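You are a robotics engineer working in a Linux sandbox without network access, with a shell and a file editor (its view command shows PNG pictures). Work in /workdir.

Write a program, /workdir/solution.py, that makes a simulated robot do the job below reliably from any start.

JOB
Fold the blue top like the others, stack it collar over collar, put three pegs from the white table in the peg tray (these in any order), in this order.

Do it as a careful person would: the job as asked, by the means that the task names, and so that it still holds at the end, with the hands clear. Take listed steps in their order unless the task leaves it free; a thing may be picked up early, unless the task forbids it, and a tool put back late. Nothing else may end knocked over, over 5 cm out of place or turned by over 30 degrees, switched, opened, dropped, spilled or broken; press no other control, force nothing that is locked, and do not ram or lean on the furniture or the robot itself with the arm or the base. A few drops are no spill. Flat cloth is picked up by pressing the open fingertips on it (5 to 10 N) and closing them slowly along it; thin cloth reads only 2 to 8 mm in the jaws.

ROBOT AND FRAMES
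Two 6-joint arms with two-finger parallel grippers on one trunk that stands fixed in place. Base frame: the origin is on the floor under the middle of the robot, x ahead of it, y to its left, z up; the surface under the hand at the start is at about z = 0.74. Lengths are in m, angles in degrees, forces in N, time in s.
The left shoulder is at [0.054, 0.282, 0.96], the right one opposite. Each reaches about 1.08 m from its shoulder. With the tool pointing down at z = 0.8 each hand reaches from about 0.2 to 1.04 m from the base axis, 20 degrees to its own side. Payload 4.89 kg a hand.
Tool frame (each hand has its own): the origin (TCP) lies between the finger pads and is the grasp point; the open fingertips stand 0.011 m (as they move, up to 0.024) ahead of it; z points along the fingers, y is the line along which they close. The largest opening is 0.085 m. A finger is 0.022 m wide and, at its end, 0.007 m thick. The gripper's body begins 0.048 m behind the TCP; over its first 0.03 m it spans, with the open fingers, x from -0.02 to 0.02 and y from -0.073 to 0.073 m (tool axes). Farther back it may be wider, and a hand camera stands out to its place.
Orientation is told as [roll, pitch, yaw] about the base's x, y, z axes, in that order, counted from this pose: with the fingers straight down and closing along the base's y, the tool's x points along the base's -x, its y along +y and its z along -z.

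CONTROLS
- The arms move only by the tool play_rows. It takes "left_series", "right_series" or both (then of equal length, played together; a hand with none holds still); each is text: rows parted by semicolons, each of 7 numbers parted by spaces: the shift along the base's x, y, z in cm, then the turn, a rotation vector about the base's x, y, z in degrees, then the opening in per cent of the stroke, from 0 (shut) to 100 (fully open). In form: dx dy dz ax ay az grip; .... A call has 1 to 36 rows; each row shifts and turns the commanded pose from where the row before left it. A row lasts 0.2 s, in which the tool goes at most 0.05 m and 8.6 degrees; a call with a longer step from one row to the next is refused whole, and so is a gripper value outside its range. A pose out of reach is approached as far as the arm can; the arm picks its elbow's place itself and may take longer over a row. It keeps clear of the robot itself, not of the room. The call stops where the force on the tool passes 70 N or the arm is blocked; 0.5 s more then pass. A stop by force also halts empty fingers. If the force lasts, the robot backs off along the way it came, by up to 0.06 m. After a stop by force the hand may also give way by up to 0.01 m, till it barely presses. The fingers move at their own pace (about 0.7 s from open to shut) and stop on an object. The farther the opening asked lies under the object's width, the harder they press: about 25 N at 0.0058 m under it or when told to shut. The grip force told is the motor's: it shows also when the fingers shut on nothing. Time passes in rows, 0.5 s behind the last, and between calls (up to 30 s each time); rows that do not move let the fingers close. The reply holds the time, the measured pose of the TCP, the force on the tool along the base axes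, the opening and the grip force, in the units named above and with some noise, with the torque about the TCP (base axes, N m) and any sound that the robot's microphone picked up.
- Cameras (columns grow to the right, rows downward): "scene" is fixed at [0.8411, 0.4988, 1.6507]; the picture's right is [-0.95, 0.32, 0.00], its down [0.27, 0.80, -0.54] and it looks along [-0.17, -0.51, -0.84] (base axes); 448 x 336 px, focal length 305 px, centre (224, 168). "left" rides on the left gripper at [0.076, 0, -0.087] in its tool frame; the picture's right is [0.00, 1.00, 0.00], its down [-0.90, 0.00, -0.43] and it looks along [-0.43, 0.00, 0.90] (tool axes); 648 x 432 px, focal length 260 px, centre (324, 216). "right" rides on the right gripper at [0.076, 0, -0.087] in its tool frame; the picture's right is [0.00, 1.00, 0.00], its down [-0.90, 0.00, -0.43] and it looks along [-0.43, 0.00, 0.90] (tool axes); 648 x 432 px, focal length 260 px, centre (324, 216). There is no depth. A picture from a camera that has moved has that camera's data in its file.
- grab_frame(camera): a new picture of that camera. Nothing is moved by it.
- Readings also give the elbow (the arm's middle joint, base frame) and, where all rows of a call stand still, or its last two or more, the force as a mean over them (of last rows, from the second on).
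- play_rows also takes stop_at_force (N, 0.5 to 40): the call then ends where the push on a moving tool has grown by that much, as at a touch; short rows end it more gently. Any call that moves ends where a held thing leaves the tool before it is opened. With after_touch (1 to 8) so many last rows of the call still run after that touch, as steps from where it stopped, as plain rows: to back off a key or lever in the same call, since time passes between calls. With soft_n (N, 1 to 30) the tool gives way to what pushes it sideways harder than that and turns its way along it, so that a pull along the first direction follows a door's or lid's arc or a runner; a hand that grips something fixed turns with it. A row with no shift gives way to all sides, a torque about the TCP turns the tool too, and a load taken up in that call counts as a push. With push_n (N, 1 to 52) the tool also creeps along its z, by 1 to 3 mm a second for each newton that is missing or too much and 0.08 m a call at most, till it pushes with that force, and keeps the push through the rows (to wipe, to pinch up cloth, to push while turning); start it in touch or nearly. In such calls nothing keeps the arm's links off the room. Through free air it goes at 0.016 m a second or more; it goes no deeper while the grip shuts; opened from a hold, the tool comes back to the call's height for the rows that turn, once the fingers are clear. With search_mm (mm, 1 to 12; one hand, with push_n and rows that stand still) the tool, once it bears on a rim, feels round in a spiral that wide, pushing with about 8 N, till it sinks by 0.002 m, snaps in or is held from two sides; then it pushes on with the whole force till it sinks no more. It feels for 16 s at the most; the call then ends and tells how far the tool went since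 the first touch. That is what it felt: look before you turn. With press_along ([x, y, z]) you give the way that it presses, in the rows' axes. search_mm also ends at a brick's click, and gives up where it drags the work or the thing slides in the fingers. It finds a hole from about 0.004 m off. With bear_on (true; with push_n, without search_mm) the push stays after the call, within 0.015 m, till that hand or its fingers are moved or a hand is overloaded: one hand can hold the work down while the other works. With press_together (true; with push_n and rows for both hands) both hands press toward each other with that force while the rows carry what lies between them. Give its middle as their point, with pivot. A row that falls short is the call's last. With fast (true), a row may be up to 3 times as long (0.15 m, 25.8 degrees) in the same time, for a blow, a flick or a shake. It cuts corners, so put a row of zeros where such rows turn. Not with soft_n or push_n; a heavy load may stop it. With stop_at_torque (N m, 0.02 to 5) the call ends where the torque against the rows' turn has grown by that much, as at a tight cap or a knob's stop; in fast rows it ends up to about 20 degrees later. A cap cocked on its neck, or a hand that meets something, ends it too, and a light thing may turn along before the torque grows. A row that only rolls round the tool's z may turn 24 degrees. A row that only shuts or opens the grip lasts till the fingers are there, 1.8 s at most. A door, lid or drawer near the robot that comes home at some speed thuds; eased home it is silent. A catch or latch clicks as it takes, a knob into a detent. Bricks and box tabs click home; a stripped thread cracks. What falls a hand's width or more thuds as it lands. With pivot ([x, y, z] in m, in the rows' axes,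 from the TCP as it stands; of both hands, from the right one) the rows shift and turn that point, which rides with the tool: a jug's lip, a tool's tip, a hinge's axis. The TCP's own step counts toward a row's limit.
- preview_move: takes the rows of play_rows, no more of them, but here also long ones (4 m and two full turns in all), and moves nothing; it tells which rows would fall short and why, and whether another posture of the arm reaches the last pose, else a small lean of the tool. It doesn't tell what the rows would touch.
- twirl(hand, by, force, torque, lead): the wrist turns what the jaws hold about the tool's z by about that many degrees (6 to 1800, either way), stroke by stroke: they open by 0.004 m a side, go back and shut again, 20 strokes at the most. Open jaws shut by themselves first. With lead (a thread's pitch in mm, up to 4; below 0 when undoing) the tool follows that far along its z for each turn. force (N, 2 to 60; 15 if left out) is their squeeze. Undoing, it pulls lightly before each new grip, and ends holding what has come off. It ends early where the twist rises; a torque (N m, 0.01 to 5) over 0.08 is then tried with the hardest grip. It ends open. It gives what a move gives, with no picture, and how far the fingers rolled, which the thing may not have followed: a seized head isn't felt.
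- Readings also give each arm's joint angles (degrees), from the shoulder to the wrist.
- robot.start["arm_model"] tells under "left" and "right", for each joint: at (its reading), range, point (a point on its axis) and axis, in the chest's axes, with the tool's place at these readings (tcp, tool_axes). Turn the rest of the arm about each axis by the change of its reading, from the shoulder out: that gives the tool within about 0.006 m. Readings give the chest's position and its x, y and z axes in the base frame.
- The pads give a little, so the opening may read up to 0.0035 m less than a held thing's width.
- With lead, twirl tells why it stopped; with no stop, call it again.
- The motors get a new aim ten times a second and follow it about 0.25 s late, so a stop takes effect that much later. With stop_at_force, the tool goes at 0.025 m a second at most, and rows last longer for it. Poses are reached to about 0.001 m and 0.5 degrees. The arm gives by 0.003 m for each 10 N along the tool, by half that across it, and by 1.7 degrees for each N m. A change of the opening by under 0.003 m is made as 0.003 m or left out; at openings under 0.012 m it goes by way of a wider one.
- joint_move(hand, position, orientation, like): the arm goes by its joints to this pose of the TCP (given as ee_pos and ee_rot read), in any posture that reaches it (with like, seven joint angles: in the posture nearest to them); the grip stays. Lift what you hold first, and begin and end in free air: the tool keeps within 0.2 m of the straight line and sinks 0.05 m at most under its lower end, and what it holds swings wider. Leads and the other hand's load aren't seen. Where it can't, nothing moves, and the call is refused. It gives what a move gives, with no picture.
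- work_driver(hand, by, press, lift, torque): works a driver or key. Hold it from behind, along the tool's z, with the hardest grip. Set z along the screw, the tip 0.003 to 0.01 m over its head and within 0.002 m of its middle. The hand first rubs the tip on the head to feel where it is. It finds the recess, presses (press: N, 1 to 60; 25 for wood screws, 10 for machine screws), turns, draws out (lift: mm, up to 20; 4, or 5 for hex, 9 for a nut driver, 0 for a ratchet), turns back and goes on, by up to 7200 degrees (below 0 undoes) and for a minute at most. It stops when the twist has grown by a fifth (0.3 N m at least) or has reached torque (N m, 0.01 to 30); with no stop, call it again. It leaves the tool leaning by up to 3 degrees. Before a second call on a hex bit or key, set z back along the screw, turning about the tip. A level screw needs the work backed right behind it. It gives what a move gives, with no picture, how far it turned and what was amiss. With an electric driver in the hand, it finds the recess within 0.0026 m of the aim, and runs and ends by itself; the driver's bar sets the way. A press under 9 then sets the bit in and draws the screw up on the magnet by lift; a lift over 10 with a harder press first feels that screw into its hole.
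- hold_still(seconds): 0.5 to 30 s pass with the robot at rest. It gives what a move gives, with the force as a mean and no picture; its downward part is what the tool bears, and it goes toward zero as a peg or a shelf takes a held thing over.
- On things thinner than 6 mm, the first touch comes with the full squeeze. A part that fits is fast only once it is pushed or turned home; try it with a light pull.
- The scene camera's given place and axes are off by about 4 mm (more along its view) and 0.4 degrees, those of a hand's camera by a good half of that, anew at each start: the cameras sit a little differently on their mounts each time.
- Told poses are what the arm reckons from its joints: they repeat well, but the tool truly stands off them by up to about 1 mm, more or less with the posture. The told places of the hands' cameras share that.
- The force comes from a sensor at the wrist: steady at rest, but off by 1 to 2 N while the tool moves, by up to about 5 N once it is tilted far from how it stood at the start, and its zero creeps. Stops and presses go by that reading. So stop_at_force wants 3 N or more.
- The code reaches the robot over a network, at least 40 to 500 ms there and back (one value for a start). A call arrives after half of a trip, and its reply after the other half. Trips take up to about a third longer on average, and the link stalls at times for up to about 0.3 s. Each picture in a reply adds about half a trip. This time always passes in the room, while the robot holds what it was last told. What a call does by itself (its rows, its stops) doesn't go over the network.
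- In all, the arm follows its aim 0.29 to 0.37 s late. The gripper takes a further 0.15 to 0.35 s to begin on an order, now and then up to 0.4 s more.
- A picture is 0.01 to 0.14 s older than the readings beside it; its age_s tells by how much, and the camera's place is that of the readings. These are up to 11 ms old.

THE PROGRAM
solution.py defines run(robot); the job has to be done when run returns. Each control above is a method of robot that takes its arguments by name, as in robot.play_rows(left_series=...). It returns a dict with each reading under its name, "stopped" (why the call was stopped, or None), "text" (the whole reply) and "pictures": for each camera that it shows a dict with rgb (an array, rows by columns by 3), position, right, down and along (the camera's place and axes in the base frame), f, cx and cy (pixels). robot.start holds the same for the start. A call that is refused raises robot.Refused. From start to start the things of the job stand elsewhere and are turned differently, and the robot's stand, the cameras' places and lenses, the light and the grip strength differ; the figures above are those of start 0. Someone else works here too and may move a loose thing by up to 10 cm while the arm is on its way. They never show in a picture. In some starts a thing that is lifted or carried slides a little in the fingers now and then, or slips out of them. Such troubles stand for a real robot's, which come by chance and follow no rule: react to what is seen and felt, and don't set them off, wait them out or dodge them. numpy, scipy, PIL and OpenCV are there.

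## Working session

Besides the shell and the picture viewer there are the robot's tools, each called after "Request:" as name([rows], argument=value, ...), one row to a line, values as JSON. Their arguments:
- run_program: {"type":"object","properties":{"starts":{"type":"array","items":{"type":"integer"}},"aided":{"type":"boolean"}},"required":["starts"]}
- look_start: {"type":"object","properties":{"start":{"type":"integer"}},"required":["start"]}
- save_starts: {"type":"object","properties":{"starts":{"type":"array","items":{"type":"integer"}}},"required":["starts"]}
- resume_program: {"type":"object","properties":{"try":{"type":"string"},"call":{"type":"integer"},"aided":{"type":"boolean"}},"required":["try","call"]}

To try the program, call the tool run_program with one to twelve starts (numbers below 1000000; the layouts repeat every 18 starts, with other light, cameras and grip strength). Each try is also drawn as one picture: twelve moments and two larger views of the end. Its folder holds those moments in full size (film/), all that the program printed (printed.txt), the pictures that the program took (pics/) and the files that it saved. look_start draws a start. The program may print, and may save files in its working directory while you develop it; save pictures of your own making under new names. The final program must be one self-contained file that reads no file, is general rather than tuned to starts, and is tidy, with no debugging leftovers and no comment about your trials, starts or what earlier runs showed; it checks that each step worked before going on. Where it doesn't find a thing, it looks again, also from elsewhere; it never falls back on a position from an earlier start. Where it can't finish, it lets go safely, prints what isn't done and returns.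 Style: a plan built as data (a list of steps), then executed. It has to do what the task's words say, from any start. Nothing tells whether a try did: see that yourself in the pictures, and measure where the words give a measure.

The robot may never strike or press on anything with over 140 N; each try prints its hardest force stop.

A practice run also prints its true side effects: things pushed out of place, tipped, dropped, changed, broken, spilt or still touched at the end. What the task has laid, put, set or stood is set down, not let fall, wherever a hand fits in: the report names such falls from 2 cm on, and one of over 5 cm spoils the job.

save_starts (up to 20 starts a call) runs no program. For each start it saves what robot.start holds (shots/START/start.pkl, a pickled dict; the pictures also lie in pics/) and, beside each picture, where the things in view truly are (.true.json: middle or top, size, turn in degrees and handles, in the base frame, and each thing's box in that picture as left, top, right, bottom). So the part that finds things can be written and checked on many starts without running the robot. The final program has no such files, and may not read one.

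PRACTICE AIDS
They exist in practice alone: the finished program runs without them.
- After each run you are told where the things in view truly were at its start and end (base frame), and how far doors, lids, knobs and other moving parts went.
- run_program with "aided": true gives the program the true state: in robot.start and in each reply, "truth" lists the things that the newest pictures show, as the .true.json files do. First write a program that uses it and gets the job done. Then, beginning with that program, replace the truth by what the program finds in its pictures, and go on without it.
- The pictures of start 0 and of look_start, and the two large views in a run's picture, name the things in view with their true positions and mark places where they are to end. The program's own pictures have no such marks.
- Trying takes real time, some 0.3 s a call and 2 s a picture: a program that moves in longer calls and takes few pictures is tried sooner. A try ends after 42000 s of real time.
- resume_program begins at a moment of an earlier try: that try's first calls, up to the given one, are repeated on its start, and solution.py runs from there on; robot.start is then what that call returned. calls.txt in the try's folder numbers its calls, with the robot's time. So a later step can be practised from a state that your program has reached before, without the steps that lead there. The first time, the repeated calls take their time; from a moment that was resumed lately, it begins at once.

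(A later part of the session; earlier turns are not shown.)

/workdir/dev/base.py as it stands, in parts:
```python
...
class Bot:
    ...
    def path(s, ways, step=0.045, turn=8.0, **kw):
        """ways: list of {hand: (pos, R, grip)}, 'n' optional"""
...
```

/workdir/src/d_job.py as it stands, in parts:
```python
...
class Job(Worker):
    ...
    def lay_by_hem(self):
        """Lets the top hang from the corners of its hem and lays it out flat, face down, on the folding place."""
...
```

View /tmp/a.png

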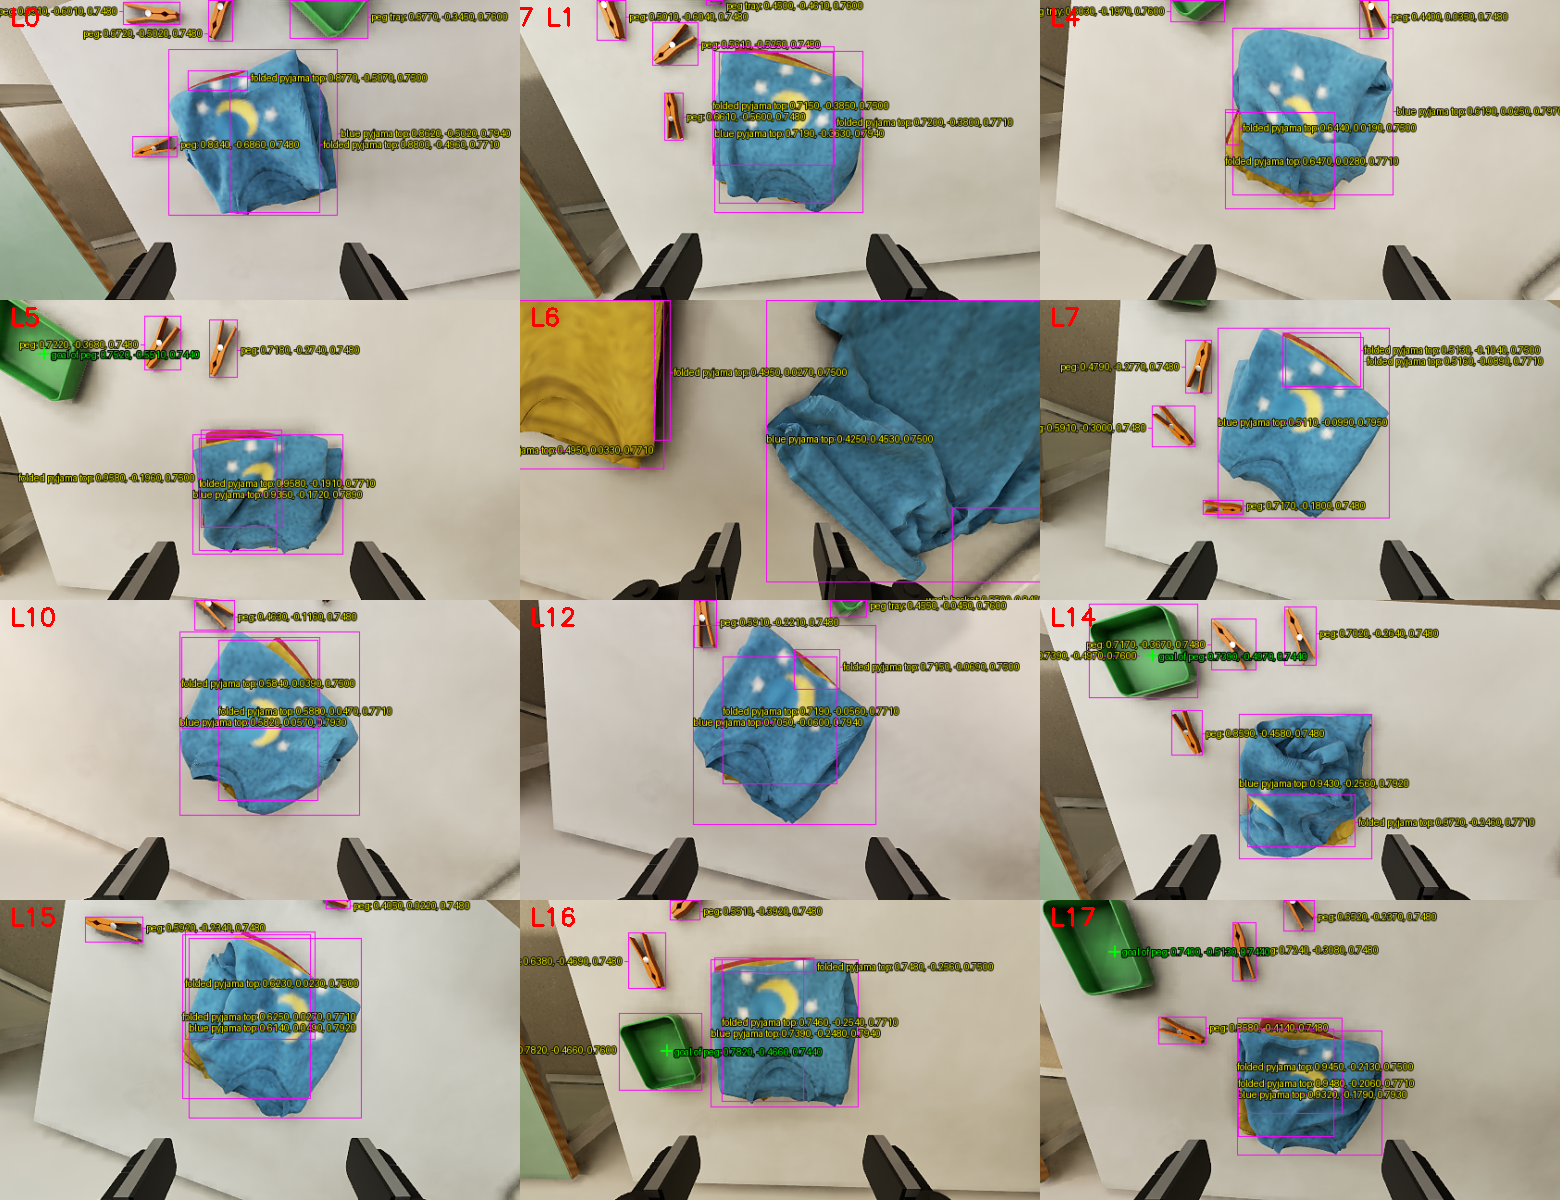

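```bash
cd /workdir; cat > dev/tr.py <<'E'
"""true corners (hem L, hem R, cuff R, cuff L, neck) per stage, in mm, in the frame fitted after lay_by_hem"""
import sys,re,ast,glob,numpy as np
sys.path.insert(0,'/workdir')
def loc(p,o,t):
    c,s=np.cos(np.radians(t)),np.sin(np.radians(t)); d=np.array(p[:2])-o; return '(%4d %4d %2d)'%(1000*(d[0]*c+d[1]*s),1000*(-d[0]*s+d[1]*c),1000*(p[2]-0.74))
steps=sys.argv[2].split(',')
for d in sorted(glob.glob(f'runs/{sys.argv[1]}_start*'),key=lambda d:int(d.split('start')[1])%18):
    txt=open(d+'/log.txt').read(); m=re.findall(r'DONE lay_by_hem.*\(\[([-0-9.]+), ([-0-9.]+)\], ([-0-9.]+)\)',txt)
    if not m: continue
    o,t=np.array(m[-1][:2],float),float(m[-1][2]); P=re.search(r'pile \(\[([-0-9.]+), ([-0-9.]+)\], ([-0-9.]+)\)',txt).groups()
    print('==',d[5:],re.search(r'LAYOUT (\d+ \S.*?\]|\d+)',txt).group(1)[:110])
    for l in txt.splitlines():
        if l.startswith('   see ') and l.split()[1] in steps and '{' in l:
            T=ast.literal_eval(l[l.index('{'):l.index('}')+1]); st=l.split()[1]
            f=(np.array(P[:2],float),float(P[2])) if st in('pull_onto_pile','tug','square_up') else (o,t)
            print('  %-13s'%st[:13],l.split()[7],*[loc(p,*f) for p in T['own_corners']+[T['neck']]],'top %d'%(1000*(T['top_z']-.74)))
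E
python3 dev/tr.py 015 lay_by_hem,fold_hems,fold_sleeves,pull_onto_pile; python3 dev/tr.py 014 lay_by_hem
```

```text
== 015_start18 0 [0.1, 0.098, 0.1, 0.165, 0.04, 0, -0.025, 0.92, 0.016, 0, 0.02]
  lay_by_hem    0.170 ( 479  160  2) ( 474 -165  2) (  73 -192  1) (  96  187  1) (  12    0  2) top 21
  fold_hems     0.139 ( 458   37 13) ( 443  -42 13) (  85 -192  1) ( 109  187  2) (  16    1  2) top 31
  fold_sleeves  0.092 ( 456   34 10) ( 423   -8 20) (  82  -17 12) ( 114   29 27) (  18    2  2) top 54
  pull_onto_pil 0.049 (  80   58 50) (  48  -18 65) (   4 -102 51) ( -50  108 60) ( 101   14 56) top 79
== 015_start217 1 [0.1, 0.098, 0.097, 0.185, 0.04, 0.006, 0, 0.95, 0.016, 0.03, 0.05]
  lay_by_hem    0.173 ( 482  166  2) ( 478 -162  3) ( 116 -204  1) ( 131  182  3) (  15    0  2) top 33
  fold_hems     0.135 ( 464   18 17) ( 473  -35 28) ( 140 -195  1) ( 157  177  3) (  23    7  2) top 33
  fold_sleeves  0.092 ( 460   12  9) ( 473  -21 13) ( 134    4 22) ( 162   19 40) (  24    9  2) top 49
  pull_onto_pil 0.047 ( 128   86 42) (  88  -47 52) (  27   25 49) ( -35   91 61) ( 123   34 42) top 84
== 015_start22 4 [0.1, 0.098, 0.097, 0.165, 0.02, 0.006, -0.045, 0.92, 0.025, 0, 0.02]
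  lay_by_hem    0.171 ( 472  172  2) ( 479 -155  9) ( 119 -209  1) ( 117  172  7) (   9   -5  2) top 36
  fold_hems     0.140 ( 465   46 14) ( 458  -47 15) ( 124 -210  1) ( 132  169  7) (  14   -2  2) top 35
  fold_sleeves  0.089 ( 461   28 15) ( 457  -43 12) ( 133  -20 41) ( 133   74 21) (  13   -3  2) top 45
  pull_onto_pil 0.042 ( -15   82 49) (  13   12 50) (  -3   32 50) (  -1  118 42) (  15  100 61) top 99
== 015_start23 5 [0.15, 0.098, 0.1, 0.185, 0.04, 0, -0.025, 0.95, 0.016, 0, 0.02]
  lay_by_hem    0.171 ( 476  166  2) ( 487 -157 11) ( 146 -227  1) (  72  188  1) (  12   -3  2) top 32
  fold_hems     0.143 ( 457   37 20) ( 453  -23 15) ( 157 -228  1) (  83  189  1) (  15   -5  2) top 31
  fold_sleeves  0.097 ( 453   35 19) ( 450  -19 12) ( 118  -33 32) ( 147  110  3) (  18   -3  2) top 36
  pull_onto_pil 0.051 (  79   98 56) (  77   25 65) ( -85  -59 56) ( -85  156  1) (  98   26 58) top 75
== 015_start25 7 [0.1, 0.094, 0.097, 0.185, 0.02, 0.006, -0.025, 0.93, 0.025, 0.03, 0.02]
  lay_by_hem    0.173 ( 476  165  7) ( 468 -159  3) ( 112 -182  1) ( 117  183  8) (   9   -2  2) top 35
  fold_hems     0.136 ( 475   49 15) ( 466  -43 11) ( 136 -178  1) ( 138  182  8) (  17   -2  2) top 36
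  fold_sleeves  0.091 ( 477   56 12) ( 462  -42 13) ( 177  -59 10) ( 141   36 19) (  20    2  2) top 42
  pull_onto_pil 0.048 ( 116   61 50) (  80  -54 54) ( -34 -119 41) (  -6   74 59) ( 106  -11 43) top 84
== 015_start28 10 [0.1, 0.098, 0.097, 0.165, 0.04, 0, -0.045, 0.95, 0.016, 0, 0.05]
  lay_by_hem    0.170 ( 464  162  2) ( 480 -154  9) ( 115 -182  1) ( 143  182  3) (   9    0  2) top 32
  fold_hems     0.129 ( 459   31 17) ( 467  -19 20) ( 139 -172  1) ( 163  175  3) (  17   -1  2) top 36
  fold_sleeves  0.087 ( 453   22  8) ( 459    0 10) ( 140  -27 20) ( 152   51 23) (  15   -2  2) top 45
  pull_onto_pil 0.046 (  68   95 57) (  44    3 49) (  -3   45 47) ( -92  137 18) (  67   25 43) top 89
== 015_start30 12 [0.15, 0.094, 0.1, 0.185, 0.07, 0.006, 0, 0.92, 0.016, 0, 0.02]
  lay_by_hem    0.173 ( 476  163 10) ( 477 -160 11) (  77 -207  5) ( 133  185  7) (  10    3  2) top 30
  fold_hems     0.136 ( 463   24 15) ( 470  -31 23) ( 103 -204  5) ( 158  181  7) (  21    5  3) top 33
  fold_sleeves  0.094 ( 458   22  9) ( 466  -20 11) ( 171  -76  9) ( 154   22 16) (  21    6  2) top 42
  pull_onto_pil 0.048 ( 112   45 51) ( 101  -39 53) (   6 -100 55) ( -37   66 49) ( 113    1 57) top 80
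== 015_start32 14 [0.06, 0.098, 0.1, 0.165, 0.04, 0, -0.025, 0.93, 0.016, 0, 0.02]
  lay_by_hem    0.153 ( 474  171  5) ( 476 -175  2) (  67 -161  1) (  77  180  4) (  46    0 -52) top 17
  fold_hems     0.122 ( 458   41 15) ( 448  -27 20) (  83 -162  2) (  91  177  4) (  43    0 -47) top 29
  fold_sleeves  0.088 ( 450   33 10) ( 445  -25 22) ( 119  -82 12) ( 142   91 20) (  44   -1 -49) top 47
  pull_onto_pil 0.048 (  11  193 10) (  50  144 24) ( -45 -117 33) ( -80  163 17) (  68   99 57) top 88
== 015_start33 15 [0.1, 0.098, 0.1, 0.185, 0.04, 0.006, -0.025, 0.92, 0.025, 0, 0.05]
  lay_by_hem    0.172 ( 481  166  8) ( 475 -156 10) (  70 -157  1) ( 124  240  1) (  12    6  2) top 23
  fold_hems     0.135 ( 470   39 13) ( 468  -32 20) (  90 -155  1) ( 152  235  1) (  23    7  4) top 32
  fold_sleeves  0.094 ( 466   37 11) ( 465  -27 18) ( 129 -102 10) ( 127  -11 21) (  26    9  2) top 42
  pull_onto_pil 0.047 ( 102   75 56) (  77   -3 46) ( -53 -126 41) ( -55   78 47) (  99   63 56) top 93
== 015_start34 16 [0.15, 0.098, 0.097, 0.165, 0.04, 0.006, 0, 0.94, 0.016, 0.03, 0.02]
  lay_by_hem    0.170 ( 473  169  2) ( 471 -164  2) (  76 -186  2) (  77  191  1) (   9    3  2) top 20
  fold_hems     0.134 ( 470   41  9) ( 475  -51 27) (  96 -183  1) ( 100  191  1) (  15    6  2) top 31
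  fold_sleeves  0.092 ( 458   16 13) ( 472  -32 14) (  90  -24 15) ( 104   25 26) (  17    6  2) top 59
  pull_onto_pil 0.046 ( 123   46 50) ( 102  -36 50) (   7  -90 55) ( -16  129 48) ( 111   -4 55) top 81
== 015_start35 17 [0.1, 0.094, 0.097, 0.185, 0.02, 0, -0.045, 0.93, 0.025, 0.03, 0.05]
  lay_by_hem    0.180 ( 478  172  2) ( 485 -160  7) ( 116 -256 10) ( 123  190  1) (  10    4  2) top 23
  fold_hems     0.138 ( 458   35 10) ( 466  -19 16) ( 156 -242 10) ( 147  175  1) (  16    2  2) top 33
  fold_sleeves  0.098 ( 457   35 10) ( 466  -18 15) ( 153   47 13) ( 153   49 30) (  19    4  2) top 37
  pull_onto_pil 0.048 (  78   64 58) (  45  -14 50) ( -16   49 46) ( -79   94 60) (  87   47 53) top 81
== 014_start0 0 ('s', 'top', 25, 0.88, 0.048) edge [0.598, 0.686]
  lay_by_hem    0.180 ( 478  169  2) ( 487 -176  4) ( 134 -192  1) ( 102  261  8) (   9   -4  2) top 26
== 014_start1 1 ('h', 'top', 25, 0.84, 0.06) edge [0.35, 0.736]
  lay_by_hem    0.171 ( 475  160 10) ( 482 -169  2) ( 120 -194  2) ( 138  172  1) (  11   -2  2) top 31
== 014_start2 2 ('s', 'middle', 25, 0.92, 0.048) edge [0.198, 1.09]
  lay_by_hem    0.173 ( 472  166  6) ( 479 -163  8) ( 107 -184  1) ( 127  178  7) (   8    1  2) top 32
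== 014_start3 3 ('s', 'top', 0, 0.84, 0.06) edge [0.248, 0.938]
  lay_by_hem    0.170 ( 473  171  2) ( 481 -158 13) ( 139 -191  1) ( 130  167  4) (  12    2  2) top 38
== 014_start5 5 ('h', 'top', 0, 0.88, 0.048) edge [0.546, 0.84]
  lay_by_hem    0.174 ( 475  168  2) ( 482 -166  6) ( 136 -220  1) ( 130  208  3) (  11   -1  2) top 37
== 014_start8 8 ('s', 'top', 25, 0.86, 0.04) edge [0.304, 0.988]
  lay_by_hem    0.174 ( 473  165  8) ( 482 -159 11) ( 102 -198  1) ( 121  181  5) (   9   -2  2) top 39
== 014_start9 9 ('s', 'top', 40, 0.92, 0.06) edge [0.35, 1.04]
  lay_by_hem    0.171 ( 477  159  7) ( 472 -162 11) ( 154 -180  1) ( 138  181  1) (   6    7  2) top 35
== 014_start11 11 ('s', 'middle', 0, 0.84, 0.048) edge [0.596, 0.798]
  lay_by_hem    0.171 ( 479  156  2) ( 480 -174 10) ( 148 -220  4) ( 112  187  1) (   9    2  2) top 28
== 014_start13 13 ('h', 'top', 40, 0.88, 0.04) edge [0.352, 1.144]
  lay_by_hem    0.169 ( 474  164  9) ( 475 -166  2) ( 155 -213  4) ( 137  170  1) (   9   -1  2) top 31
== 014_start16 16 ('h', 'middle', 0, 0.92, 0.048) edge [0.4, 0.9]
  lay_by_hem    0.172 ( 469  160  2) ( 483 -165  7) ( 133 -191  1) ( 114  195  1) (   8    1  2) top 29
```

```bash
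cd /workdir; ls; ls dev src; wc -l src/*.py dev/harness.py dev/r2.py; cat build.sh
```

```text
build.sh
dev
pics
runs
shots
solution.py
src
start0
dev:
base.py
core.py
e1.py
e2.py
e3.py
e4.py
e5.py
e6.py
fake.py
harness.py
m2.py
mock.py
picsof.py
r1.py
r2.py
sheet.py
st.py
stages.py
sumlog.sh
surv.py
tops.py
tr.py
truth.py
viz.py

src:
a_arms.py
b_vision.py
c_layout.py
d_job.py
  237 src/a_arms.py
  274 src/b_vision.py
   71 src/c_layout.py
  701 src/d_job.py
   45 dev/harness.py
   42 dev/r2.py
 1370 total
cd /workdir; cat src/a_arms.py src/b_vision.py src/c_layout.py src/d_job.py "$@" > solution.py
```

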